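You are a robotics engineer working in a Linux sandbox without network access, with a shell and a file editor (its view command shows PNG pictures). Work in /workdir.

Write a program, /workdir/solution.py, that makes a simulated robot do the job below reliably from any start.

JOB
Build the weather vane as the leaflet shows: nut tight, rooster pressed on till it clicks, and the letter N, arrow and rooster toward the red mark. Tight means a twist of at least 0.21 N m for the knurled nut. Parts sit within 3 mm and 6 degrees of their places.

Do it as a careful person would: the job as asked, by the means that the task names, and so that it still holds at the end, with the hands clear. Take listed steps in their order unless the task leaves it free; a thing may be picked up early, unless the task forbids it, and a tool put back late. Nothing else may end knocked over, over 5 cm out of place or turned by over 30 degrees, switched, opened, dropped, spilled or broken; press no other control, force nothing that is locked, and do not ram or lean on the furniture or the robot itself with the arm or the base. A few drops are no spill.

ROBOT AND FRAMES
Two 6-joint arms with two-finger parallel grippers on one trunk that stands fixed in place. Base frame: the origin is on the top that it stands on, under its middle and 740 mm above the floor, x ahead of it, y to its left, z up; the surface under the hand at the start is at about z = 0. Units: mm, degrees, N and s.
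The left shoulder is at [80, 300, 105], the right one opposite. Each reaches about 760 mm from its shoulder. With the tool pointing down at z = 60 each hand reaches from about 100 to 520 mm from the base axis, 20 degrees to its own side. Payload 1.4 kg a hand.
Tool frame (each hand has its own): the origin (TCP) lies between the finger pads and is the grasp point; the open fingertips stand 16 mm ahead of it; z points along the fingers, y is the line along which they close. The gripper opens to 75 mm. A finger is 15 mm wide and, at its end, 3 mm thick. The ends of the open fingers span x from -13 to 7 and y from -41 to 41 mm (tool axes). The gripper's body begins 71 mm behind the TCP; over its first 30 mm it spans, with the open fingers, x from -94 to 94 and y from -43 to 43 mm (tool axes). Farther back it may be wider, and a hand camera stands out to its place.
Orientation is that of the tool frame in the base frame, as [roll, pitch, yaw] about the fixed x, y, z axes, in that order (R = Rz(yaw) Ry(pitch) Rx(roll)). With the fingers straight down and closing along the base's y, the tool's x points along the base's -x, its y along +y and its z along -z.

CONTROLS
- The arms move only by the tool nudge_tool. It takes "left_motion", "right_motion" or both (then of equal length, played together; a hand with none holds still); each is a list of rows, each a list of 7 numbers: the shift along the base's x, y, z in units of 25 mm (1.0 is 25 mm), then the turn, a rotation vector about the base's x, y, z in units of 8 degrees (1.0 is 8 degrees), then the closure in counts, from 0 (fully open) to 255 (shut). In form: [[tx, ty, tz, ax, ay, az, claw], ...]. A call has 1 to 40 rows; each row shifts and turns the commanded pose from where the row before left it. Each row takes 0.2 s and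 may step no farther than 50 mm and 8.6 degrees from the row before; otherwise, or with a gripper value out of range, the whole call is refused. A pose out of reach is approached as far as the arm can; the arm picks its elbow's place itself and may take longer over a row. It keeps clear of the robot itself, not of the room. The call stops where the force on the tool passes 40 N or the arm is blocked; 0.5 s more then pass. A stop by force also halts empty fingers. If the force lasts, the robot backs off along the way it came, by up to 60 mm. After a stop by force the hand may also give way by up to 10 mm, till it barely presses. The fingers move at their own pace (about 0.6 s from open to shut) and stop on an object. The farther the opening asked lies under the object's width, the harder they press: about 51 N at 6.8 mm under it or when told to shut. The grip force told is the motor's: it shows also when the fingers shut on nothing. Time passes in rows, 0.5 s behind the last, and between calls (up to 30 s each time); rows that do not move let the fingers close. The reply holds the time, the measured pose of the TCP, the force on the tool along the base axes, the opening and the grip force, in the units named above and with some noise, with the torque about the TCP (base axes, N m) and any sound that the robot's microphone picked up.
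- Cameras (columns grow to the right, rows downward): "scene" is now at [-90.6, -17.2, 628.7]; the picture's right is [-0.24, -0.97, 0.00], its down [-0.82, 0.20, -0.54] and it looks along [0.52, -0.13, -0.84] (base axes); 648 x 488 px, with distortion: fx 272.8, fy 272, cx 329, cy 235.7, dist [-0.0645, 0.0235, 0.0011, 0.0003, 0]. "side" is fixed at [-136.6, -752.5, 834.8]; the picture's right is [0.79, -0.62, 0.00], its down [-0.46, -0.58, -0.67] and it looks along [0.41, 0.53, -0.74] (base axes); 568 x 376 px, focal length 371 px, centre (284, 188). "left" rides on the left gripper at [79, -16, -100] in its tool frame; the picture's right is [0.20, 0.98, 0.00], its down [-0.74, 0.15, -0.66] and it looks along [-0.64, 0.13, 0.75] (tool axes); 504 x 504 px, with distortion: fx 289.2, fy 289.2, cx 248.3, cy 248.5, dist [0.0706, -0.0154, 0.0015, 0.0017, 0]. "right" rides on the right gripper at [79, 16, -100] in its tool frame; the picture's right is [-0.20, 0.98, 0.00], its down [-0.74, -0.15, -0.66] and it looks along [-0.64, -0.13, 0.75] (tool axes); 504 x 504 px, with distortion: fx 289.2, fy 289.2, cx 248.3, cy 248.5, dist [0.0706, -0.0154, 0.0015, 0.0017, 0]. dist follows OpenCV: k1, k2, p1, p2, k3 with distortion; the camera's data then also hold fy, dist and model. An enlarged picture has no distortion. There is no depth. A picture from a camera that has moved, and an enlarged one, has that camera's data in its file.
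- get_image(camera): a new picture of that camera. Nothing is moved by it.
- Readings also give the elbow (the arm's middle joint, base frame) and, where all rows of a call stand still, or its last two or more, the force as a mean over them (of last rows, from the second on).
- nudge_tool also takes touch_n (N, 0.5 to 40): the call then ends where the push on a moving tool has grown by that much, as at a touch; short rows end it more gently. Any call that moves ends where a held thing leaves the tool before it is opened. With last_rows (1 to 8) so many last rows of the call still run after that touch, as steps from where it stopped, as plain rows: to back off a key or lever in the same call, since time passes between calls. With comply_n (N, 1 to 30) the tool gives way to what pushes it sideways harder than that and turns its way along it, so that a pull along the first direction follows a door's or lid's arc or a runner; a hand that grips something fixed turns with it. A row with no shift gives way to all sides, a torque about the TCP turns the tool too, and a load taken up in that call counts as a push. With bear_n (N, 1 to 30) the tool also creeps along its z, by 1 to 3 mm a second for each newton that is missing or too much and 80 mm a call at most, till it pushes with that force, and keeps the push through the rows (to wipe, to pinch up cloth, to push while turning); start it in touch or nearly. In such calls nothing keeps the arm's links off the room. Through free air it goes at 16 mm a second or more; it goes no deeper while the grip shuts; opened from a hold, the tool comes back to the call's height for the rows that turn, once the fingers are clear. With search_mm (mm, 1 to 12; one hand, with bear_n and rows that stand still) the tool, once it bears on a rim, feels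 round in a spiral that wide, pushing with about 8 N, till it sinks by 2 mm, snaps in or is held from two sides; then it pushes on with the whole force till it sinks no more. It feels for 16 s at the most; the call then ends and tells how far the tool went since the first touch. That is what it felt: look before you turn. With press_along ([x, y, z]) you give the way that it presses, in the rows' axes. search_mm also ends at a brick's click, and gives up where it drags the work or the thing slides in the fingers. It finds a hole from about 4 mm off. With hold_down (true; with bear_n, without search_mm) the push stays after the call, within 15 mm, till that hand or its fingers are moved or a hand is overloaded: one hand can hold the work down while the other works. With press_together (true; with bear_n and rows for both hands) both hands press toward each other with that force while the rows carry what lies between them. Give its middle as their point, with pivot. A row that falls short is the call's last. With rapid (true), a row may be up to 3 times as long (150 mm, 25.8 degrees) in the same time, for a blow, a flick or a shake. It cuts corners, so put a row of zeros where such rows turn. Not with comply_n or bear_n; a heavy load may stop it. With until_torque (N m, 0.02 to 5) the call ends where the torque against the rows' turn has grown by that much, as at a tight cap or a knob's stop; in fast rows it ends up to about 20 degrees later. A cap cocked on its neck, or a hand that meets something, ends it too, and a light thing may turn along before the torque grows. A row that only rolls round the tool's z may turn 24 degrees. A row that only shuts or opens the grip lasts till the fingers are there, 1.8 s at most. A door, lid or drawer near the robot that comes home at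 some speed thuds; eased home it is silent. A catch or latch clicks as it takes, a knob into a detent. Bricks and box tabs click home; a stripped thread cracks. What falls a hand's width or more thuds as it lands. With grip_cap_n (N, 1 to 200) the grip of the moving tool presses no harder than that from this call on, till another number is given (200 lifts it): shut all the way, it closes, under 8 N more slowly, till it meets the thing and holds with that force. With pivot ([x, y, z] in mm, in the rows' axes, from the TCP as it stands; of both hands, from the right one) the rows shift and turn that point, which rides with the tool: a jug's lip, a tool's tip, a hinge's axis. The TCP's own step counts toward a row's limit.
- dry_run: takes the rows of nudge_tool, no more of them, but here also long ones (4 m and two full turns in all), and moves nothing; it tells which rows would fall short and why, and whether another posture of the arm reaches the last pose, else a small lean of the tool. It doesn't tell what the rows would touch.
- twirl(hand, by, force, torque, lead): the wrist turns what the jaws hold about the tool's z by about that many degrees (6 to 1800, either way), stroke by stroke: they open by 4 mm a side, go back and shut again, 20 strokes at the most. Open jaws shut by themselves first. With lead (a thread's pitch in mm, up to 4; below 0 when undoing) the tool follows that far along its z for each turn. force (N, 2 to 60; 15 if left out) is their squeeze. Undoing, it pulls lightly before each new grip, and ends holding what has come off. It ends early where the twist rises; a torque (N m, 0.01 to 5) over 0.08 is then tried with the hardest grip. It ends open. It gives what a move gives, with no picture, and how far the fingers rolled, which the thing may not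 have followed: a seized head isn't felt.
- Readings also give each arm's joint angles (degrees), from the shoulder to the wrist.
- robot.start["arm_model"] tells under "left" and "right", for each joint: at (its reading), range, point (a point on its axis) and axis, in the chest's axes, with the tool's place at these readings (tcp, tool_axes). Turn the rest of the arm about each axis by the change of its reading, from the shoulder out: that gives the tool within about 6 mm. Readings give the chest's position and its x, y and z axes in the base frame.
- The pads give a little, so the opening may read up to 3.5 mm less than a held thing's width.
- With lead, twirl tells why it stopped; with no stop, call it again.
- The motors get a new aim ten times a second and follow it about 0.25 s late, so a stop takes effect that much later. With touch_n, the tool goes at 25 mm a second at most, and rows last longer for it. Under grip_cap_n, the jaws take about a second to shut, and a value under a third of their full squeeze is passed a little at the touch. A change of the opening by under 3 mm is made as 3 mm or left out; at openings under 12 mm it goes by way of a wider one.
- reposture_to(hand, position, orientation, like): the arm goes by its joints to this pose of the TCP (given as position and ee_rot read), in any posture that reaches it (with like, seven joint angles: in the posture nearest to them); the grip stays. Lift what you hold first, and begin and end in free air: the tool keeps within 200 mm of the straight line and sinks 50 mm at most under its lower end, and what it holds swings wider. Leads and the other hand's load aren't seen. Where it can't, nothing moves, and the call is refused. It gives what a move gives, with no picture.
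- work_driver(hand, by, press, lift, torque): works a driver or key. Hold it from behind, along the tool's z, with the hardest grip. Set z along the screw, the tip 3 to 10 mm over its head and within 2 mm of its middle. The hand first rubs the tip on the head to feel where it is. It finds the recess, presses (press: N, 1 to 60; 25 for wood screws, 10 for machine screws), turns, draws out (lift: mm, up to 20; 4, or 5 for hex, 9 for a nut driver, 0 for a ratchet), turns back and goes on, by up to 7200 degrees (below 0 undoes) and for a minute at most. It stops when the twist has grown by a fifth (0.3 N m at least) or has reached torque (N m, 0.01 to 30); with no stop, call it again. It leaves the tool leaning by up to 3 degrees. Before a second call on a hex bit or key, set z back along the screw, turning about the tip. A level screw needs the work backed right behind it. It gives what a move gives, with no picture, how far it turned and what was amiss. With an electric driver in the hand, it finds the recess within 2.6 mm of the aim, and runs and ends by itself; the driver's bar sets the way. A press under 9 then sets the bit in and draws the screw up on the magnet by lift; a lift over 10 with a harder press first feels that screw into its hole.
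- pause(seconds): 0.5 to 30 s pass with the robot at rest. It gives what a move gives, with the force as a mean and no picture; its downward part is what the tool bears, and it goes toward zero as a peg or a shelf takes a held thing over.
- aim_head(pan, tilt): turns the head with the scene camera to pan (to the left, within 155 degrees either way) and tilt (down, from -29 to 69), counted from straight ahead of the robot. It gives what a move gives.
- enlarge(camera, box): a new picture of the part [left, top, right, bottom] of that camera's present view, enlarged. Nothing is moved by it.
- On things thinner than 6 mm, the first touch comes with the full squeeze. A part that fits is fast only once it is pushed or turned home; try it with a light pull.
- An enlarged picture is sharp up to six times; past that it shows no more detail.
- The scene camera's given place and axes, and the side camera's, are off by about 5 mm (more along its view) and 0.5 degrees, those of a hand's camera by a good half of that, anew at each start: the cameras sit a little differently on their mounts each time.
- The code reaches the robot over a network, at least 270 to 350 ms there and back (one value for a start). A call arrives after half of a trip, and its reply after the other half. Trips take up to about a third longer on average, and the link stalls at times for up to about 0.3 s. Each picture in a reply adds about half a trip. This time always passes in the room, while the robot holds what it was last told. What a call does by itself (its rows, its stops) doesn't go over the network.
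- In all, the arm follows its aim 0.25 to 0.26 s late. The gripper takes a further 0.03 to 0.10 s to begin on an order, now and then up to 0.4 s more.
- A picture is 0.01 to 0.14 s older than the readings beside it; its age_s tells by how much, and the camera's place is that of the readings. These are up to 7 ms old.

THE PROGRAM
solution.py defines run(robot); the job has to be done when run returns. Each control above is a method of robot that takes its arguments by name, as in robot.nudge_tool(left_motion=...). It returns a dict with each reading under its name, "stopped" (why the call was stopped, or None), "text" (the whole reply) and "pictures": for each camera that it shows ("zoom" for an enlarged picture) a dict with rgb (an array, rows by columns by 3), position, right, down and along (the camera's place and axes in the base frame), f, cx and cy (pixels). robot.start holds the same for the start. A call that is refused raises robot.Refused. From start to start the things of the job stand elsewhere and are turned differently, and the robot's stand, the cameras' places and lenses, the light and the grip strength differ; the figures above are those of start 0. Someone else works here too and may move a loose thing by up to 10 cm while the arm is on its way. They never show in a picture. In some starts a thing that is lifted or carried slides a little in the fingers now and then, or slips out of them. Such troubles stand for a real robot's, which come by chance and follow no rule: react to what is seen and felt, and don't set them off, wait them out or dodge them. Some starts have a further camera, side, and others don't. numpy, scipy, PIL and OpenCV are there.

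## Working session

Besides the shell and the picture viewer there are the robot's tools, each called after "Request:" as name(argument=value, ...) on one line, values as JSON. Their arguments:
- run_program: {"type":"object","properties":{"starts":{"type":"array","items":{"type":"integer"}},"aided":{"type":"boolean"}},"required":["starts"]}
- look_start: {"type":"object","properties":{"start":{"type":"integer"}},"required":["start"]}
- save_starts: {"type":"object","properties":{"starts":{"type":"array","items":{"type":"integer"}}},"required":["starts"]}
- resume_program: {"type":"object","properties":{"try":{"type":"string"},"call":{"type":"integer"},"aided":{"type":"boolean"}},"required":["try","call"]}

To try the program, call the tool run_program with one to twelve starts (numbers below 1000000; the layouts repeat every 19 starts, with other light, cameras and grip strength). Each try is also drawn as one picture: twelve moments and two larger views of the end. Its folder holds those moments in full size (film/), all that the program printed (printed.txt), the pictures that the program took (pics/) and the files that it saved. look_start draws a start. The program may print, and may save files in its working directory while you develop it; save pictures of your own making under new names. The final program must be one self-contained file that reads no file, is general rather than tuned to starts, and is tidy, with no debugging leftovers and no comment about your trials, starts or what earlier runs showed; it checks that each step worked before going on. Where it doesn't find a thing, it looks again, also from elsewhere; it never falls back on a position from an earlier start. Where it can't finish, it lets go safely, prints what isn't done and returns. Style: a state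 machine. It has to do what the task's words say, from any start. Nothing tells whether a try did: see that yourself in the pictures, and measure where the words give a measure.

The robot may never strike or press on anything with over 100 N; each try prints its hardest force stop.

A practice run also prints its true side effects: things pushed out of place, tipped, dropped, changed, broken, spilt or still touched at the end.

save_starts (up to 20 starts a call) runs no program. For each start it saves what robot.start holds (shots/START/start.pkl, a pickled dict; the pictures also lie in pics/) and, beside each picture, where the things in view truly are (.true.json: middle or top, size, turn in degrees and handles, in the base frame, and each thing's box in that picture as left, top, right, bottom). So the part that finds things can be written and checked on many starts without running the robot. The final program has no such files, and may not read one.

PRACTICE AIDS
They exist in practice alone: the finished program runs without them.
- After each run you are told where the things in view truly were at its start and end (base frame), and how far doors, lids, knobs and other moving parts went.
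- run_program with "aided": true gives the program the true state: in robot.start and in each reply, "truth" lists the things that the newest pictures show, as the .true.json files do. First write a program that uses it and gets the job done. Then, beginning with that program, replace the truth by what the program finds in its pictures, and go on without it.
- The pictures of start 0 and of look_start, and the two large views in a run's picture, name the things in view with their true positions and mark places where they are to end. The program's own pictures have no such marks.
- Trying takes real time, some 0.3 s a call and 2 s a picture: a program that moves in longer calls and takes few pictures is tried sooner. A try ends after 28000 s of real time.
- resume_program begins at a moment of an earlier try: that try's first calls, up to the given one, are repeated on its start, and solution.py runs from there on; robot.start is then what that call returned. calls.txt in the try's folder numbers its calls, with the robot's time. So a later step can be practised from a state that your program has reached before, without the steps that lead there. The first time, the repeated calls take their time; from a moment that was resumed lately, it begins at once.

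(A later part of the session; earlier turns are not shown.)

```bash
cd /workdir && cat src/s30_vision.py src/s32_detect.py
```

```text
# ---------------------------------------------------------------- matching shapes to pictures

class View:
    """One picture, free of distortion, with the camera's pose as the robot gives it."""

    def __init__(self, picture):
        self.given = pose(np.array([picture[axis] for axis in ("right", "down", "along")]).T, picture["position"])
        left, _, right = np.linalg.svd(self.given[:3, :3])
        self.given[:3, :3] = left @ right
        self.focal = np.array([picture["f"], picture.get("fy", picture["f"])])
        self.centre = np.array([picture["cx"], picture["cy"]]) - 0.5
        self.rgb = np.ascontiguousarray(picture["rgb"])
        self.size = np.array(self.rgb.shape[1::-1])
        self.valid = np.ones(self.rgb.shape[:2], np.uint8)
        if "dist" in picture:
            matrix = np.r_[np.c_[np.diag(self.focal), self.centre], [(0, 0, 1)]]
            maps = cv2.initUndistortRectifyMap(matrix, np.array(picture["dist"], float), None, matrix,
                                               tuple(self.size), cv2.CV_32FC1)
            self.rgb = cv2.remap(self.rgb, *maps, cv2.INTER_CUBIC, borderMode=cv2.BORDER_REPLICATE)
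            self.valid = cv2.erode(cv2.remap(self.valid, *maps, cv2.INTER_NEAREST), np.ones((7, 7), np.uint8))
        self._slopes = {}

    def slopes(self, blur):
        """Gradients along columns and rows of the three colours, on a scale that favours dark tones."""
        if blur not in self._slopes:
            tone = cv2.GaussianBlur(np.log(self.rgb.astype(np.float32) + 40), (0, 0), blur)
            self._slopes[blur] = [cv2.Sobel(tone, -1, *axis, ksize=3, scale=blur / 8) for axis in ((1, 0), (0, 1))]
        return self._slopes[blur]

    def responses(self, stride):
        """For twelve directions, how much each pixel (of every stride) looks like an edge across that direction."""
        if ("responses", stride) not in self._slopes:
            gx, gy = (slope[::stride, ::stride] for slope in self.slopes(1.0 if stride == 1 else 0.75 * stride))
            xx, xy, yy = dot(gx, gx), dot(gx, gy), dot(gy, gy)
            maps = []
            for c, s in rz(np.arange(12) * 15)[:, :2, 0].astype(np.float32):
                across = np.maximum(c * c * xx + 2 * c * s * xy + s * s * yy, 0)
                response = np.maximum(np.sqrt(across) - 1.5 * np.sqrt(np.maximum(xx + yy - across, 0)), 0)
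                maps.append(response / (response + 0.06))
            self._slopes["responses", stride] = maps
        return self._slopes["responses", stride]

    def project(self, points):
        """Pixels of points given in the camera's frame."""
        return points[..., :2] / points[..., 2:] * self.focal + self.centre

    def ray(self, pixels):
        return np.concatenate([(pixels - self.centre) / self.focal, np.ones(np.shape(pixels)[:-1] + (1,))], -1)

    def shows(self, pixels, border=3):
        inside = ((pixels > border) & (pixels < self.size - 1 - border)).all(-1)
        x, y = np.moveaxis(np.where(inside[..., None], pixels, 0).astype(int), -1, 0)
        return inside & (self.valid[y, x] > 0)


def sample(image, pixels):
    pixels = pixels.astype(np.float32)
    return cv2.remap(image, pixels[..., 0], pixels[..., 1], cv2.INTER_LINEAR)


class Edges:
    """The edges of one shape that a view should show; poses and faces are given in the camera's frame."""

    def __init__(self, view, shape, where, faces, most=500):
        self.view = view
        points, normals, colours, outer = shape.outline_from(inverse(where)[:3, 3])
        seen = carry(where, points)
        keep = np.flatnonzero(seen[:, 2] > 20)
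        keep = keep[view.shows(view.project(seen[keep]))]
        if len(keep) > 2 * most:
            keep = np.random.default_rng(0).choice(keep, 2 * most, replace=False)
        keep = keep[~hidden(seen[keep], carry(where, shape.faces))][:most if len(keep) == 2 * most else None]
        count = len(keep)
        keep = keep[~hidden(seen[keep], faces)]
        self.unhidden = len(keep) / max(count, 1)
        self.points, self.colours, self.outer = points[keep], colours[keep], outer[keep]
        self.pixels = view.project(seen[keep])
        self.normals = unit((normals[keep] @ where[:3, :3].T)[:, :2] / view.focal)
        self.scale = view.focal[0] / np.median(seen[keep, 2]) if len(keep) else 1.0  # pixels to the mm
        self.dark = self.outer & (self.colours == BLACK)

    def search(self, reach):
        """Finds, along each edge point's normal, where the picture has edges of that direction."""
        blur = 1.0 if reach < 9 else 1.5
        steps = np.arange(-np.ceil(reach) - 1, np.ceil(reach) + 2)
        line = self.pixels[:, None] + self.normals[:, None] * steps[:, None]
        tangent = self.normals[:, None, ::-1] * (1, -1)
        gx, gy = (sum(sample(slope, line + k * tangent) for k in (-1.5, 0, 1.5)) / 3 for slope in self.view.slopes(blur))
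        nx, ny = self.normals.T[:, :, None, None]
        rise = gx * nx + gy * ny
        across, along = norm(rise), norm(gx * ny - gy * nx)
        before, here, after = across[:, :-2], across[:, 1:-1], across[:, 2:]
        peak = (here >= before) & (here > after) & (here > 2 * along[:, 1:-1])
        self.strength = peak * here ** 3 / (here ** 3 + 0.022 ** 3) * (0.5 + here / (here + 0.15))
        self.strength[self.dark[:, None] & (rise[:, 1:-1].sum(-1) < 0)] *= 0.3
        self.offsets = steps[1:-1] + peak * 0.5 * (after - before) / np.maximum(2 * here - before - after, 1e-9)

    def pull(self, where, spread):
        """For the shape at this pose: each point's miss in pixels, its weight, and its slopes for a small motion."""
        seen = carry(where, self.points)
        at = dot(self.view.project(seen) - self.pixels, self.normals)
        misses = self.offsets - at[:, None]
        votes = self.strength * np.exp(-0.5 * (misses / spread) ** 2)
        total = votes.sum(1)
        lateral = self.normals * self.view.focal / seen[:, 2:]
        slope = np.c_[lateral, -dot(lateral, seen[:, :2]) / seen[:, 2]]
        return (dot(votes, misses) / (total + 1e-12), total / (total + 0.3),
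                np.c_[slope, np.cross(seen - where[:3, 3], slope) * DEG])

    def support(self, where):
        """The share of edge points that have an edge of the picture right at them; inner edges count for less."""
        at = dot(self.view.project(carry(where, self.points)) - self.pixels, self.normals)
        close = np.abs(self.offsets - at[:, None]) < max(1.2, 0.4 * self.scale)
        return float(np.average((self.strength * close).max(1) > 0.25, weights=np.where(self.outer, 1, 0.3)))


def best_shift(view, edges, reach):
    """The shift in pixels, up to reach, that lays the edges best on those of the picture, and its score."""
    if len(edges.pixels) < 10:
        return np.zeros(2), 0.0
    stride = int(np.clip(reach / 15, 1, 4))
    span = int(reach / stride) + 1
    bins = np.round(np.arctan2(edges.normals[:, 1], edges.normals[:, 0]) / DEG / 15).astype(int) % 12
    score = np.zeros((2 * span + 1, 2 * span + 1), np.float32)
    for k in np.unique(bins):
        response = np.pad(view.responses(stride)[k], span + 1)
        for x, y in np.round(edges.pixels[bins == k] / stride).astype(int) + 1:
            score += response[y:y + 2 * span + 1, x:x + 2 * span + 1]
    off = np.linspace(-1, 1, 2 * span + 1) ** 2
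    score *= 1 - 0.1 * (off[:, None] + off)
    y, x = np.unravel_index(score.argmax(), score.shape)
    return (np.array([x, y]) - span) * float(stride), float(score.max()) / (len(edges.pixels) + 10)


def model_noise(where):
    """Covariance of the errors that remain when a shape fits a picture, for its pose in the camera's frame."""
    noise = np.diag(np.square([0.12, 0.12, 0.12, 0.15, 0.15, 0.15]))
    noise[:3, :3] += np.outer(where[:3, 3], where[:3, 3]) * 0.004 ** 2
    return noise


class Match:
    """A shape laid on a picture's edges, given its expected pose in the camera's frame and that pose's covariance.

    The result is the pose, the share of edges found, and what the picture tells (information and pull) about it.
    """

    def __init__(self, view, shape, expected, covariance, faces, worth=25):
        self.view, self.shape, self.expected, self.covariance, self.faces = view, shape, expected, covariance, faces
        self.worth, self.prior = worth, np.linalg.inv(covariance)
        self.pose, self.found, self.count = expected, 0.0, 0
        self.information, self.pull = np.zeros((6, 6)), np.zeros(6)
        edges = Edges(view, shape, expected, faces)
        self.unhidden = edges.unhidden
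        if len(edges.points) < 10:
            return
        results = [self.refine(*start) for start in self.starts(edges)]
        most = max(result[3] for result in results)
        best = max(results, key=lambda result: result[0] * min(result[3] / (0.85 * most + 1), 1))
        _, self.pose, self.found, self.count, self.information, self.pull = best

    def distance(self, covariance):
        """By how many standard deviations what was seen differs from the expected pose, were this its covariance."""
        drive = self.pull + self.information @ difference(self.pose, self.expected)
        step = np.linalg.solve(self.information + np.linalg.inv(covariance), drive)
        free = np.linalg.solve(self.information + self.prior, drive)
        return float(np.sqrt(max(drive @ (free - step) + free @ self.prior @ free, 0)))

    def starts(self, edges):
        """Poses to begin from, each with the search distance that it needs."""
        arms = carry(self.expected, edges.points) - self.expected[:3, 3]
        middle = arms.mean(0)
        sight = unit(middle + self.expected[:3, 3])
        across = np.linalg.svd(sight[None])[2][1:]
        motion = np.c_[across, np.cross(middle, across) * DEG]
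        spread = motion @ self.covariance @ motion.T
        gain = self.covariance @ motion.T @ np.linalg.inv(spread + 0.1 * np.eye(2))
        rest = self.covariance - gain @ motion @ self.covariance
        depth = np.sqrt(sight @ rest[:3, :3] @ sight)
        size = np.percentile(norm(arms - middle), 90)
        values, axes = np.linalg.eigh(rest[3:, 3:])
        sway = 0 if self.shape.round and abs(axes[:, 2] @ self.expected[:3, 2]) > 0.9 else np.sqrt(values[2]) * DEG * size
        reach = 3 * np.sqrt(np.linalg.eigvalsh(spread)[1])
        zoom = depth * size / norm(self.expected[:3, 3])
        if max(reach, 3 * sway) < 2.5:
            return [(self.expected, 2.5)]
        count = int(min(2.5 * sway / max(2, size / 25), 12))
        trials = []
        for share in np.linspace(-2.5, 2.5, 2 * count + 1) if count else [0]:
            guess = moved(self.expected, rest[:, 3:] @ axes[:, 2] / np.sqrt(values[2]) * share)
            pixels, score = best_shift(self.view, Edges(self.view, self.shape, guess, self.faces, 200),
                                       min(max(reach, 2) * edges.scale, 200))
            pixel = self.view.project(middle + self.expected[:3, 3])
            step = (self.view.ray(pixel + pixels) - self.view.ray(pixel)) * (middle + self.expected[:3, 3])[2]
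            trials.append((score * (1 - 0.01 * share ** 2), moved(guess, gain @ across @ step)))
        trials.sort(key=lambda trial: -trial[0])
        reach = float(np.clip(2 + 2 * zoom + min(sway, 1.5), 2.5, 8))
        return [(where, reach) for _, where in trials[:2] + [(0, self.expected)]]

    def refine(self, where, reach):
        found, total, drive = 0.0, np.zeros((6, 6)), np.zeros(6)
        for reach in (reach, (reach + 1) / 2, 1.2):
            edges = Edges(self.view, self.shape, where, self.faces)
            if len(edges.points) < 10:
                return -1.0, where, 0.0, 0, total, drive
            pixels = float(np.clip(reach * edges.scale, 3, 40))
            edges.search(pixels)
            for share in (0.6, 0.45, 0.45, 0.3, 0.3, 0.2, 0.2):
                miss, weight, slope = edges.pull(where, max(pixels * share, 0.8))
                weight = weight * min(1, self.worth / (weight.sum() + 1e-9)) / np.hypot(0.4, 0.12 * edges.scale) ** 2
                total, drive = slope.T @ (slope * weight[:, None]), slope.T @ (weight * miss)
                # Blur and glare make a thing look stouter or slimmer all round, which says nothing about its distance.
                link, stout = slope.T @ (weight * edges.outer), weight @ edges.outer + np.hypot(0.4, 0.1 * edges.scale) ** -2
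                total, drive = total - np.outer(link, link) / stout, drive - link * ((weight * miss) @ edges.outer) / stout
                step = np.linalg.solve(total + self.prior, drive + self.prior @ difference(self.expected, where))
                where, drive = moved(where, step), drive - total @ step
            found = edges.support(where)
        off = difference(where, self.expected)
        return found - 0.003 * off @ self.prior @ off, where, found, len(edges.points), total, drive


# ---------------------------------------------------------------- searching a picture by colours

def probes(colour, weight, points, frame=np.eye(4)):
    """Points of a thing that should show a colour or, with a negative weight, should not."""
    points = carry(frame, np.reshape(points, (-1, 3)))
    return np.c_[points, np.full(len(points), colour), np.full(len(points), weight / len(points))]


def circle(radius, z, count=8, start=0):
    return rz(start + np.arange(count) * 360 / count)[..., 0] * radius + z * UP


def grid(*axes):
    return np.stack(np.meshgrid(*axes, indexing="ij"), -1).reshape(-1, len(axes)).astype(float)


class Pattern:
    """How a thing on the table is known by its colours: one point that must match, the turns to try, more points."""

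    def __init__(self, colour, point, turns, spacing, *more):
        self.colour, self.point, self.turns, self.spacing, self.probes = colour, np.array(point), turns, spacing, np.vstack(more)


def round_pattern(colour, radius, z, clear):
    return Pattern(colour, (0, 0, z), [0], 2, probes(colour, 2, circle(0.65 * radius, z)),
                   probes(colour, -1, circle(clear, z, 12)), probes(TABLE, 0.7, circle(clear + 5, z, 12)))


PATTERNS = {
    "base": Pattern(BLACK, (0, 0, 35), range(0, 360, 5), 4, probes(BLACK, 1, circle(27, 19)),
                    probes(RED, 1, [(47, 12, 14), (47, -12, 14), (68, 0, 14)]),
                    probes(WOOD, 2, grid((-76, -55, -25, 0, 25, 55, 76), (-58, 58), 14)),
                    probes(WOOD, -1, np.vstack([grid((-70, 0, 70), (-80, 80), 7), grid((-98, 98), (-50, 0, 50), 7)]))),
    "holder": Pattern(WOOD, (0, 0, 10), range(0, 360, 4), 6, probes(WOOD, 2, grid((-115, -60, 0, 60, 115), (-68, 0, 68), 10)),
                      probes(WOOD, -2, np.vstack([grid((-140, 140), (-50, 0, 50), 5), grid((-90, -30, 30, 90), -90, 5)]))),
    "can": Pattern(GREEN, (0, 0, 100), range(0, 360, 10), 15, probes(GREEN, 2, grid((-85, 0, 85), 0, (10, 70, 140))),
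                   probes(GREEN, 1, grid((-40, 0, 40), (-60, 60), 10)), probes(TABLE, 2, grid((-110, -60, 0, 60, 110), -105, 0)),
                   probes(GREEN, 1, [(-150, 0, 85), (-190, 0, 120), (-230, 0, 165), (20, 0, 285), (130, 0, 150)]),
                   probes(GREEN, -1, [(150, 0, 10), (-150, 0, 10), (-110, 0, 240)])),
    "leaflet": Pattern(WOOD, carry(SHEET, (-150, 212, 0)), range(-180, 0, 2), 5,
                       probes(WOOD, 3, [(-182, 218, 0), (-140, 215, 0), (82, 225, 0), (111, 258, 0), (31, 172, 0), (2, 141, 0),
                                        (102, 58, 0), (142, 58, 0), (102, 32, 0), (142, 32, 0), (-39, 20, 0)], SHEET),
                       probes(WOOD, -3, np.vstack([grid((-100, 30, 70, 180), 45, 0), grid((-195, -110, -40, 45, 125), 240, 0)]), SHEET)),
    "stand": Pattern(WOOD, (0, 0, 10), range(0, 180, 15), 4, probes(WOOD, 2, grid((-27, 0, 27), (-22, 22), 10)),
                     probes(WOOD, -2, circle(56, 5)), probes(COPPER, -1, circle(15, 10)), probes(TABLE, 1, circle(60, 0))),
    "cross": Pattern(BLACK, (0, 0, 12), range(0, 90, 3), 3, probes(BLACK, 2, circle(85, 9, 4)),
                     probes(BLACK, 1, [circle(r, 4, 4) for r in (30, 50, 65)]),
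                     probes(BLACK, -2, [circle(r, 4, 4, 45) for r in (45, 85)])),
    "arrow": Pattern(BLACK, (0, 0, 24), range(0, 360, 3), 3, probes(BLACK, 2, grid((-95, -75, -45, 40, 65, 98, 110), 0, 24)),
                     probes(BLACK, 1, grid((-108, -85, 0), 0, (11, 38))), probes(BLACK, -0.5, grid((75, 125), 0, (8, 41))),
                     probes(BLACK, -2, grid((-100, -45, 45, 70, 125), (-30, 30), 24))),
    "large ball": round_pattern(COPPER, 30, 25, 42), "small ball": round_pattern(COPPER, 20, 16, 27),
    "sleeve": round_pattern(BLACK, 14, 12, 30), "nut": round_pattern(BRASS, 15, 7, 26)}
LOOKS = {"rooster": probes(COPPER, 1, [(-10, 0, 42), (5, 0, 36), (22, 0, 59), (-25, 0, 62)]),
         **{name: probes(BRASS, 0.5, grid(0, 0, (10, 29))) for name in LETTER_OUTLINES}}


def uncovered(view, eye, faces):
    """Which pixels show none of these faces."""
    free = view.valid.copy()
    corners = carry(inverse(eye), faces)
    for triangle in view.project(corners[corners[..., 2].min(1) > 10]):
        cv2.fillConvexPoly(free, np.clip(triangle, -9999, 9999).astype(np.int32), 0)
    return free


def colour_maps(view, eye, free):
    """For each colour, how much each pixel speaks for (1) or against (-1) it; the table's colour counts as neutral."""
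    def above(value, limit, soft):
        return np.clip((value - limit) / soft, -1, 1)

    spots = carry(inverse(eye), grid(np.arange(50, 600, 10), np.arange(-600, 500, 10), 0))
    spots = view.project(spots[spots[:, 2] > 20])
    x, y = spots[view.shows(spots)].astype(int).T
    table = view.rgb[y, x][free[y, x] > 0]
    table = table if len(table) > 50 else view.rgb.reshape(-1, 3)
    bright = table[table.sum(1, dtype=int) >= np.percentile(table.sum(1, dtype=int), 30)]
    if (bright.max(1) < 250).mean() > 0.05:
        bright = bright[bright.max(1) < 250]
    tone = np.log((cv2.GaussianBlur(view.rgb.astype(np.float32), (0, 0), 0.6) + 8) / (np.median(bright, 0) + 8))
    light, red, yellow = tone.mean(-1), tone[..., 0] - tone[..., 1], tone[..., 1] - tone[..., 2]
    maps = np.zeros((TABLE + 1,) + free.shape, np.float32)
    maps[BLACK] = np.minimum(above(-light, 0.6, 0.25), above(-np.abs(red), -0.2, 0.08))
    maps[COPPER] = np.minimum(above(red, 0.23, 0.08), above(yellow, 0.15, 0.1))
    maps[BRASS] = np.minimum(above(yellow - np.maximum(red, 0), 0.2, 0.08), above(red, -0.2, 0.05))
    maps[WOOD] = np.minimum(above(red + yellow, 0.18, 0.1), above(red, 0.03, 0.05))
    maps[RED] = above(red - yellow, 0.28, 0.1)
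    maps[GREEN] = np.minimum(above(-red, 0.25, 0.1), above(-light, 0.2, 0.2))
    maps[TABLE] = np.minimum(above(light, -0.5, 0.2), above(-np.hypot(red, yellow), -0.2, 0.06))
    maps[STEEL] = np.minimum(above(np.abs(light - cv2.blur(light, (15, 15))), 0.08, 0.04), maps[TABLE])
    return maps


def read(view, eye, maps, points, colours):
    """What the colour maps say at these points."""
    seen = carry(inverse(eye), points)
    pixels = view.project(seen)
    inside = view.shows(pixels, 1) & (seen[..., 2] > 20)
    x, y = np.moveaxis(np.where(inside[..., None], pixels + 0.5, 0).astype(int), -1, 0)
    return maps[colours, y, x] * inside


def candidates(view, eye, maps, pattern, more=(), count=3):
    """The best places on the table for a pattern, with more probes if any, as (score, pose); a full match scores 1."""
    spots = grid(range(-100, 950, pattern.spacing), range(-950, 950, pattern.spacing), pattern.point[2])
    spots = spots[read(view, eye, maps, spots, pattern.colour) > 0.1]
    if not len(spots):
        return []
    points, colours, weights = np.split(np.vstack([pattern.probes, *more]), (3, 4), 1)
    scores = np.array([read(view, eye, maps, spots[:, None] + (points - pattern.point) @ rz(turn).T, colours[:, 0].astype(int))
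                       @ weights[:, 0] for turn in pattern.turns]) / np.abs(weights).sum()
    found = []
    while len(found) < count and scores.max() > 0.25:
        best = np.argwhere(scores > scores.max() - 1e-3)
        turn, spot = best[len(best) // 2]
        rot = rz(pattern.turns[turn])
        found.append((float(scores[turn, spot]), pose(rot, spots[spot] - rot @ pattern.point)))
        scores[:, norm(spots - spots[spot]) < 35] = 0
    return found
```

```bash
cd /workdir && cat src/s35_belief.py src/s40_plan.py
```

```text
# ---------------------------------------------------------------- what is believed about the robot and the things

class Belief:
    """Jointly Gaussian knowledge of named groups of six numbers (mm and degrees)."""

    def __init__(self):
        self.mean, self.covariance, self.places, self.used = np.zeros(0), np.zeros((0, 0)), {}, set()

    def __getitem__(self, name):
        self.used.add(name)
        return self.mean[self.places[name]]

    def fade(self, name, share, spread):
        """Keeps only a share of what is known about a group; the rest is drawn anew with this spread."""
        if name not in self.places:
            self.places[name] = slice(len(self.mean), len(self.mean) + 6)
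            self.mean, self.covariance = np.pad(self.mean, (0, 6)), np.pad(self.covariance, (0, 6))
        place = self.places[name]
        self.mean[place] *= share
        self.covariance[place] *= share
        self.covariance[:, place] *= share
        self.loosen(name, np.multiply(spread, np.sqrt(1 - share ** 2)))

    def loosen(self, name, spread, axes=np.eye(3)):
        """Adds this spread, along and about the given axes, to a group."""
        root = np.kron(np.eye(2), axes) * spread
        self.covariance[self.places[name], self.places[name]] += root @ root.T

    def slopes(self, function):
        """The pose that the function gives, and how it changes with each number."""
        self.used = set()
        value, slopes = function(), np.zeros((6, len(self.mean)))
        for k in [k for name in self.used for k in range(len(self.mean))[self.places[name]]]:
            self.mean[k] += 1e-3
            other = function()
            self.mean[k] -= 1e-3
            turn = other[:3, :3] @ value[:3, :3].T
            slopes[:, k] = np.r_[other[:3, 3] - value[:3, 3], turn[[2, 0, 1], [1, 2, 0]] / DEG] * 1e3
        return value, slopes

    def expect(self, function):
        value, slopes = self.slopes(function)
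        return value, slopes @ self.covariance @ slopes.T

    def redefine(self, name, slopes):
        """The group now stands for the deviation of another quantity, which has these slopes."""
        change = np.eye(len(self.mean))
        change[self.places[name]] = slopes
        self.covariance = change @ self.covariance @ change.T
        self.mean[self.places[name]] = 0

    def learn(self, function, seen, information, pull=np.zeros(6), noise=np.zeros((6, 6))):
        """Takes in that the function's pose was seen at this pose, with this information and remaining pull."""
        before = self.mean.copy()
        for _ in range(4):
            value, slopes = self.slopes(function)
            off = difference(value, seen) + slopes @ (before - self.mean)
            link = self.covariance @ slopes.T
            gain = link @ np.linalg.inv(np.eye(6) + information @ (slopes @ link + noise))
            step = before + gain @ (pull - information @ off) - self.mean
            self.mean += step
            if np.abs(step).max() < 0.7:
                break
        self.covariance -= gain @ information @ link.T
        self.covariance = (self.covariance + self.covariance.T) / 2


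ON_TABLE = np.array([8, 8, 0.2, 0.15, 0.15, 4])


class Thing:
    """A thing whose pose is believed relative to its parent: the table (None), another thing or an arm."""

    def __init__(self, belief, name):
        self.belief, self.name, self.shape = belief, name, SHAPES[name]
        self.forget()

    def put(self, parent, anchor, spread, entry=0):
        """The thing is at the anchor, give or take the spread in its parent's axes, and comes free when lifted by entry."""
        self.parent, self.anchor, self.entry, self.lost = parent, anchor, entry, False
        self.belief.fade(self.name, 0, 0)
        self.belief.loosen(self.name, spread, anchor[:3, :3].T)

    def forget(self):
        self.put(None, shift(z=-2000), ON_TABLE)
        self.lost = True

    def known(self):
        return not any(bearer.lost for bearer in self.bearers())

    def relative(self):
        return self.anchor @ twist(self.belief[self.name])

    def pose(self):
        return self.parent.pose() @ self.relative() if self.parent else self.relative()

    def pass_to(self, parent, symmetry=np.eye(4)):
        """Changes the parent, or the choice among frames in which the thing looks the same, and keeps what is known."""
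        def relative():
            return (inverse(parent.pose()) @ self.pose() if parent else self.pose()) @ symmetry

        anchor = relative()
        self.belief.redefine(self.name, self.belief.slopes(lambda: inverse(anchor) @ relative())[1])
        self.parent, self.anchor = parent, anchor

    def bearers(self):
        """The things that this one rests on, from below, and then itself."""
        return (self.parent.bearers() if isinstance(self.parent, Thing) else []) + [self]

    def points(self):
        return carry(self.pose(), self.shape.hull())

    def solids(self):
        where = self.pose()
        return [solid.at(where) for solid in self.shape.solids]


class Arm:
    """An arm's readings, and the errors that lie between them and where its tool and camera truly are."""
    DRIFT = (1.2, 1.2, 1.2, 0.25, 0.25, 0.25)

    def __init__(self, belief, hand, reply):
        self.belief, self.hand, self.claw = belief, hand, 0
        self.load, self.grasp = None, 0  # what the hand holds, and the gap at which it took it
        self.update(reply)
        self.looked, self.aim = self.joints, self.read
        for name, spread in (("joints", (1.5, 1.5, 1.5, 2, 2.5, 2.5)), ("foot", (2, 2, 2, 0.5, 0.5, 0.5)),
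                             ("flange", (2.5, 2.5, 4, 0.3, 0.3, 0.3)), ("drift", self.DRIFT)):
            belief.fade((hand, name), 0, spread)

    def update(self, reply):
        roll, pitch, yaw = reply[self.hand + "_ee_rot"]
        self.set_read(pose(rz(yaw) @ ry(pitch) @ rx(roll), reply[self.hand + "_position"]))
        self.gap = reply[self.hand + "_finger_gap"]
        self.force = np.array(reply.get(self.hand + "_mean force") or reply[self.hand + "_contact_force"], float)
        self.torque = np.array(reply[self.hand + "_torque"], float)

    def holding(self):
        return self.gap > max(self.grasp - 6, 2)

    def set_read(self, read):
        self.read, self.joints = read, backward(self.hand, read)

    def memory(self, joints):
        """How much of the error found at the last look still holds at these joint angles."""
        return np.exp(-(norm(joints - self.looked) / 45) ** 2)

    def refresh(self):
        """Before a look: the error that no model explains has changed with the posture."""
        if norm(self.joints - self.looked) > 0.3:
            self.belief.fade((self.hand, "drift"), 0.98 * self.memory(self.joints), self.DRIFT)
            self.looked = self.joints

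    def _ends(self, joints):
        foot = shift(*SHOULDER[self.hand])
        return (foot @ twist(self.belief[self.hand, "foot"]) @ inverse(foot),
                twist(self.belief[self.hand, "flange"] + self.belief[self.hand, "drift"] * self.memory(joints)))

    def pose(self):
        foot, flange = self._ends(self.joints)
        return foot @ forward(self.hand, self.joints + self.belief[self.hand, "joints"]) @ flange

    def joints_for(self, where):
        """The joint readings at which the tool truly has this pose."""
        joints = self.looked
        for _ in range(2):
            foot, flange = self._ends(joints)
            joints = backward(self.hand, inverse(foot) @ where @ inverse(flange)) - self.belief[self.hand, "joints"]
        return joints

    def room(self, poses):
        """Degrees left to the nearest joint limit, for many poses of the tool."""
        foot, flange = self._ends(self.joints)
        return joint_room(self.hand, backward(self.hand, inverse(foot) @ poses @ inverse(flange)) - self.belief[self.hand, "joints"])

    def reading_for(self, where):
        return forward(self.hand, self.joints_for(where))

    def true_joints(self):
        return backward(self.hand, self.pose())

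    def faces(self):
        frames = [pose(rot, at) for at, rot in links(self.hand, self.true_joints())]
        return np.vstack([carry(frame, faces) for frame, faces in zip(frames, (*ARM_FACES, hand_faces(self.hand, self.gap)))])


class Camera:
    """The scene camera, or one that rides on an arm."""

    def __init__(self, belief, name, picture, arm=None):
        self.belief, self.name, self.arm = belief, name, arm
        view = View(picture)
        self.mount = inverse(arm.read) @ view.given if arm else view.given
        self.size, self.distortion = view.size, np.array(picture.get("dist", np.zeros(5)), float)
        self.matrix = np.r_[np.c_[np.diag(view.focal), view.centre], [(0, 0, 1)]]
        belief.fade((name, "mount"), 0, (2.7, 2.7, 5, 0.5, 0.5, 0.5) if arm else (5, 5, 9, 0.5, 0.5, 0.5))

    def seat(self):
        return self.mount @ twist(self.belief[self.name, "mount"])

    def pose(self):
        return self.arm.pose() @ self.seat() if self.arm else self.seat()

    def pixels(self, points):
        """Where points appear in the full, distorted picture."""
        seen = carry(inverse(self.pose()), points)
        rays = np.c_[np.clip(seen[:, :2] / np.maximum(seen[:, 2:], 1), -1.5, 1.5), np.ones(len(seen))]
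        return cv2.projectPoints(rays, np.zeros(3), np.zeros(3), self.matrix, self.distortion)[0][:, 0]

    def box(self, points, margin):
        """The part of the picture that holds these points with a margin (mm) around them."""
        pixels = np.clip(self.pixels(points), 0, self.size)
        low, high = pixels.min(0), pixels.max(0)
        spare = 2 * margin * self.matrix[0, 0] / norm(np.mean(points, 0) - self.pose()[:3, 3])
        size = np.clip(((high - low + spare) / self.size).max(), 1 / 6, 1) * self.size
        corner = np.clip((low + high - size) / 2, 0, self.size - size)
        return [float(value) for value in (*corner, *(corner + size))]


# ---------------------------------------------------------------- clearance and paths

def _rod(a, b, radius, count):
    return [(*p, radius) for p in np.linspace(a, b, count)]


def _finger_balls():
    """Balls (x, y beyond the pad, z, radius) that fill one finger."""
    balls = []
    for z, near, far, thick in ((13, 5.5, -8, 4), (6, 6.5, -13, 5), (-2, 7.5, -18, 7), (-11, 8, -24, 10), (-22, 9, -32, 14),
                                (-35, 10, -42, 19), (-48, 10, -58, 24), (-60, 10, -94, 24)):
        r = thick / 2
        balls += _rod((near - r, r, z), (far + r, r, z), r, int(np.ceil((near - far) / max(thick * 0.8, 5))))
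    return np.array(balls)


FINGER_BALLS = _finger_balls()
BODY_BALLS = np.array([(x, y, -84, 15) for x in np.linspace(-80, -8, 5) for y in np.linspace(-30, 30, 4)]
                      + _rod((-44, 0, -115), (-44, 0, -170), 33, 4) + [(-85, 0, -110, 20)]
                      + _rod((-89, -36, -76), (-89, 36, -76), 7, 7))
ARM_BALLS = (np.array(_rod((0, 0, 60), (0, 0, 264), 44, 6)),
             np.array(_rod((-45, 0, 30), (-60, 0, 245), 40, 7)),
             np.array([(0, 0, -30, 38), (45, 0, -74, 36), (70, 0, -74, 30)]))


@functools.lru_cache
def hand_balls(hand, gap):
    camera = np.array([79, 16 * SIDE[hand], -101])
    fingers = [(FINGER_BALLS + (0, gap / 2, 0, 0)) * (1, side, 1, 1) for side in (1, -1)]
    return np.vstack(fingers + [BODY_BALLS, _rod((-5, 0, -135), camera, 7, 9), [(*camera, 18)]])


def place_balls(at, rot, balls):
    """Balls given in a frame (or in many frames at once) in the outer frame."""
    centres = balls[:, :3] @ np.swapaxes(rot, -1, -2) + at[..., None, :]
    return np.concatenate([centres, np.broadcast_to(balls[:, 3:], centres.shape[:-1] + (1,))], -1)


def gaps(these, those):
    """The distances between two sets of balls."""
    a, b = these[..., :3], those[..., :3]
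    squares = dot(a, a)[..., None] + dot(b, b)[..., None, :] - 2 * a @ np.swapaxes(b, -1, -2)
    return np.sqrt(np.maximum(squares, 0)) - these[..., 3:] - those[..., None, :, 3]


def as_balls(points, radius):
    return np.c_[points, np.full(len(points), radius)]


STAND = [post(130, 0, 25), post(60, 0, 600, -10), block(120, 120, 540, 720, -90)] + [
    solid for x, y, _ in SHOULDER.values() for solid in (post(100, 0, 145, x + 5, y), block(80, 205, 0, 8, x, y))]


COARSE_HAND = np.array([(-44, 0, -85, 72), (-44, 0, -150, 40), (-15, 0, -25, 58), (70, 0, -104, 32), (25, 0, -120, 22)])


class Space:
    """The room as one arm meets it, with what its hand holds; the other arm may take any of the given postures.

    The other hand is given a wide berth, unless its fingers' gap is told.
    """

    def __init__(self, hand, gap, solids, postures=(), load=np.zeros((0, 4)), floor=0, other_gap=None):
        self.hand, self.gap, self.load, self.floor, self.solids = hand, gap, load, floor, list(solids) + STAND
        other = HANDS[hand == "right"]
        bodies = [balls + (0, 0, 0, 10) for balls in (*ARM_BALLS, COARSE_HAND)]
        if other_gap is not None:
            bodies[-1] = hand_balls(other, round(other_gap)) + (0, 0, 0, 3)
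        self.other = np.vstack([np.zeros((0, 4))] + [
            place_balls(*link, balls) for joints in postures for link, balls in zip(links(other, joints), bodies)])

    def clearance(self, joints, gap=None, tips=1, floor=None):
        """The least distance to anything, for each set of joint angles; that of the fingertips counts tips times."""
        hand = np.vstack([hand_balls(self.hand, self.gap if gap is None else gap), self.load])
        upper, fore, wrist, tool = (place_balls(*link, balls) for link, balls in
                                    zip(links(self.hand, np.atleast_2d(joints)), (*ARM_BALLS, hand)))
        balls = np.concatenate([upper[:, 2:], fore, wrist, tool], 1)
        centres, radii = balls[..., :3], balls[..., 3]
        least = centres[..., 2] - radii - (self.floor if floor is None else floor)
        low, high = centres.min((0, 1)), centres.max((0, 1))
        for solid in self.solids:
            middle = solid.frame[:3, 3]
            if norm(middle - np.clip(middle, low, high)) < norm(solid.half) + 100:
                least = np.minimum(least, solid.distance(centres) - radii)
        least[:, -len(hand):] *= np.where(hand[:, 2] > -15, tips, 1)
        least = least.min(1)
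        for mine, theirs in ((balls, self.other[None]), (tool, upper)):
            if theirs.shape[1]:
                least = np.minimum(least, gaps(mine, theirs).min((1, 2)))
        return least

    def way_out(self, tool, then):
        """Where the tool best goes in a straight line to get out of a tight spot and have room in the space that follows."""
        best, most = tool, -np.inf
        for direction in (-tool[:3, 2], unit(UP - tool[:3, 2]), UP, unit(UP + tool[:3, 0]), -tool[:3, 2] * (1, 1, 0)):
            poses = np.array([shift(*direction * mm) @ tool for mm in range(0, 140, 7)])
            way = backward(self.hand, poses)
            clear, room = self.clearance(way, floor=0), joint_room(self.hand, way)
            usable = np.cumprod((clear > min(clear[0] - 1.5, 8)) & (room > min(room[0] - 0.5, 2)))
            clear = np.where(usable, np.minimum(np.minimum(clear, then.clearance(way)), 26), -np.inf)
            if clear.max() > most + 2:
                best, most = poses[clear.argmax()], clear.max()
            if most == 26:
                break
        return best

    def route(self, start, goal, margin):
        """Joint-space waypoints that keep the margin, except near an end that lies closer; None if there are none."""
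        ends = np.minimum(self.clearance([start, goal]) - 1, margin)

        def free(a, b):
            way = np.linspace(a, b, int(np.abs(b - a).max() / 2) + 2)
            need = np.minimum(*(end + 0.5 * np.abs(way - q).max(1) for end, q in zip(ends, (start, goal))))
            need = np.minimum(need, margin)
            return all((self.clearance(way[k::4]) >= need[k::4]).all() for k in (2, 0, 1, 3) if len(way) > k)

        if free(start, goal):
            return [goal]
        random = np.random.default_rng(0)
        vias = start + (goal - start) * random.uniform(0.1, 0.9, (500, 1)) + random.normal(size=(500, 6)) * random.uniform(3, 35, (500, 1))
        vias = vias[joint_room(self.hand, vias) > 2]
        costs = norm(vias - start) + norm(vias - goal) + links(self.hand, vias)[3][0][:, 2] / 4
        for via in vias[np.argsort(costs)][:250]:
            if self.clearance(via)[0] > margin and free(start, via) and free(via, goal):
                return [via, goal]
        low = np.maximum(LIMITS[self.hand][:, 0] + 3, np.minimum(start, goal) - 50)
        high = np.minimum(LIMITS[self.hand][:, 1] - 3, np.maximum(start, goal) + 50)
        low[2] = max(low[2], 30)
        trees = [[start]], [[goal]]
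        for turn in range(1200):
            mine, theirs = trees[turn % 2], trees[1 - turn % 2]
            aim = random.uniform(low, high)
            branch = min(mine, key=lambda way: norm(way[-1] - aim))
            new = branch[-1] + (aim - branch[-1]) * min(1, random.uniform(6, 45) / norm(aim - branch[-1]))
            if not free(branch[-1], new):
                continue
            mine.append(branch + [new])
            meeting = min(theirs, key=lambda way: norm(way[-1] - new))
            if free(new, meeting[-1]):
                way = (mine[-1] + meeting[::-1])[::1 if turn % 2 == 0 else -1]
                short = [0]
                while short[-1] < len(way) - 1:
                    short.append(next(k for k in range(len(way) - 1, short[-1], -1)
                                      if k == short[-1] + 1 or free(way[short[-1]], way[k])))
                return [way[k] for k in short[1:]]
        return None
```

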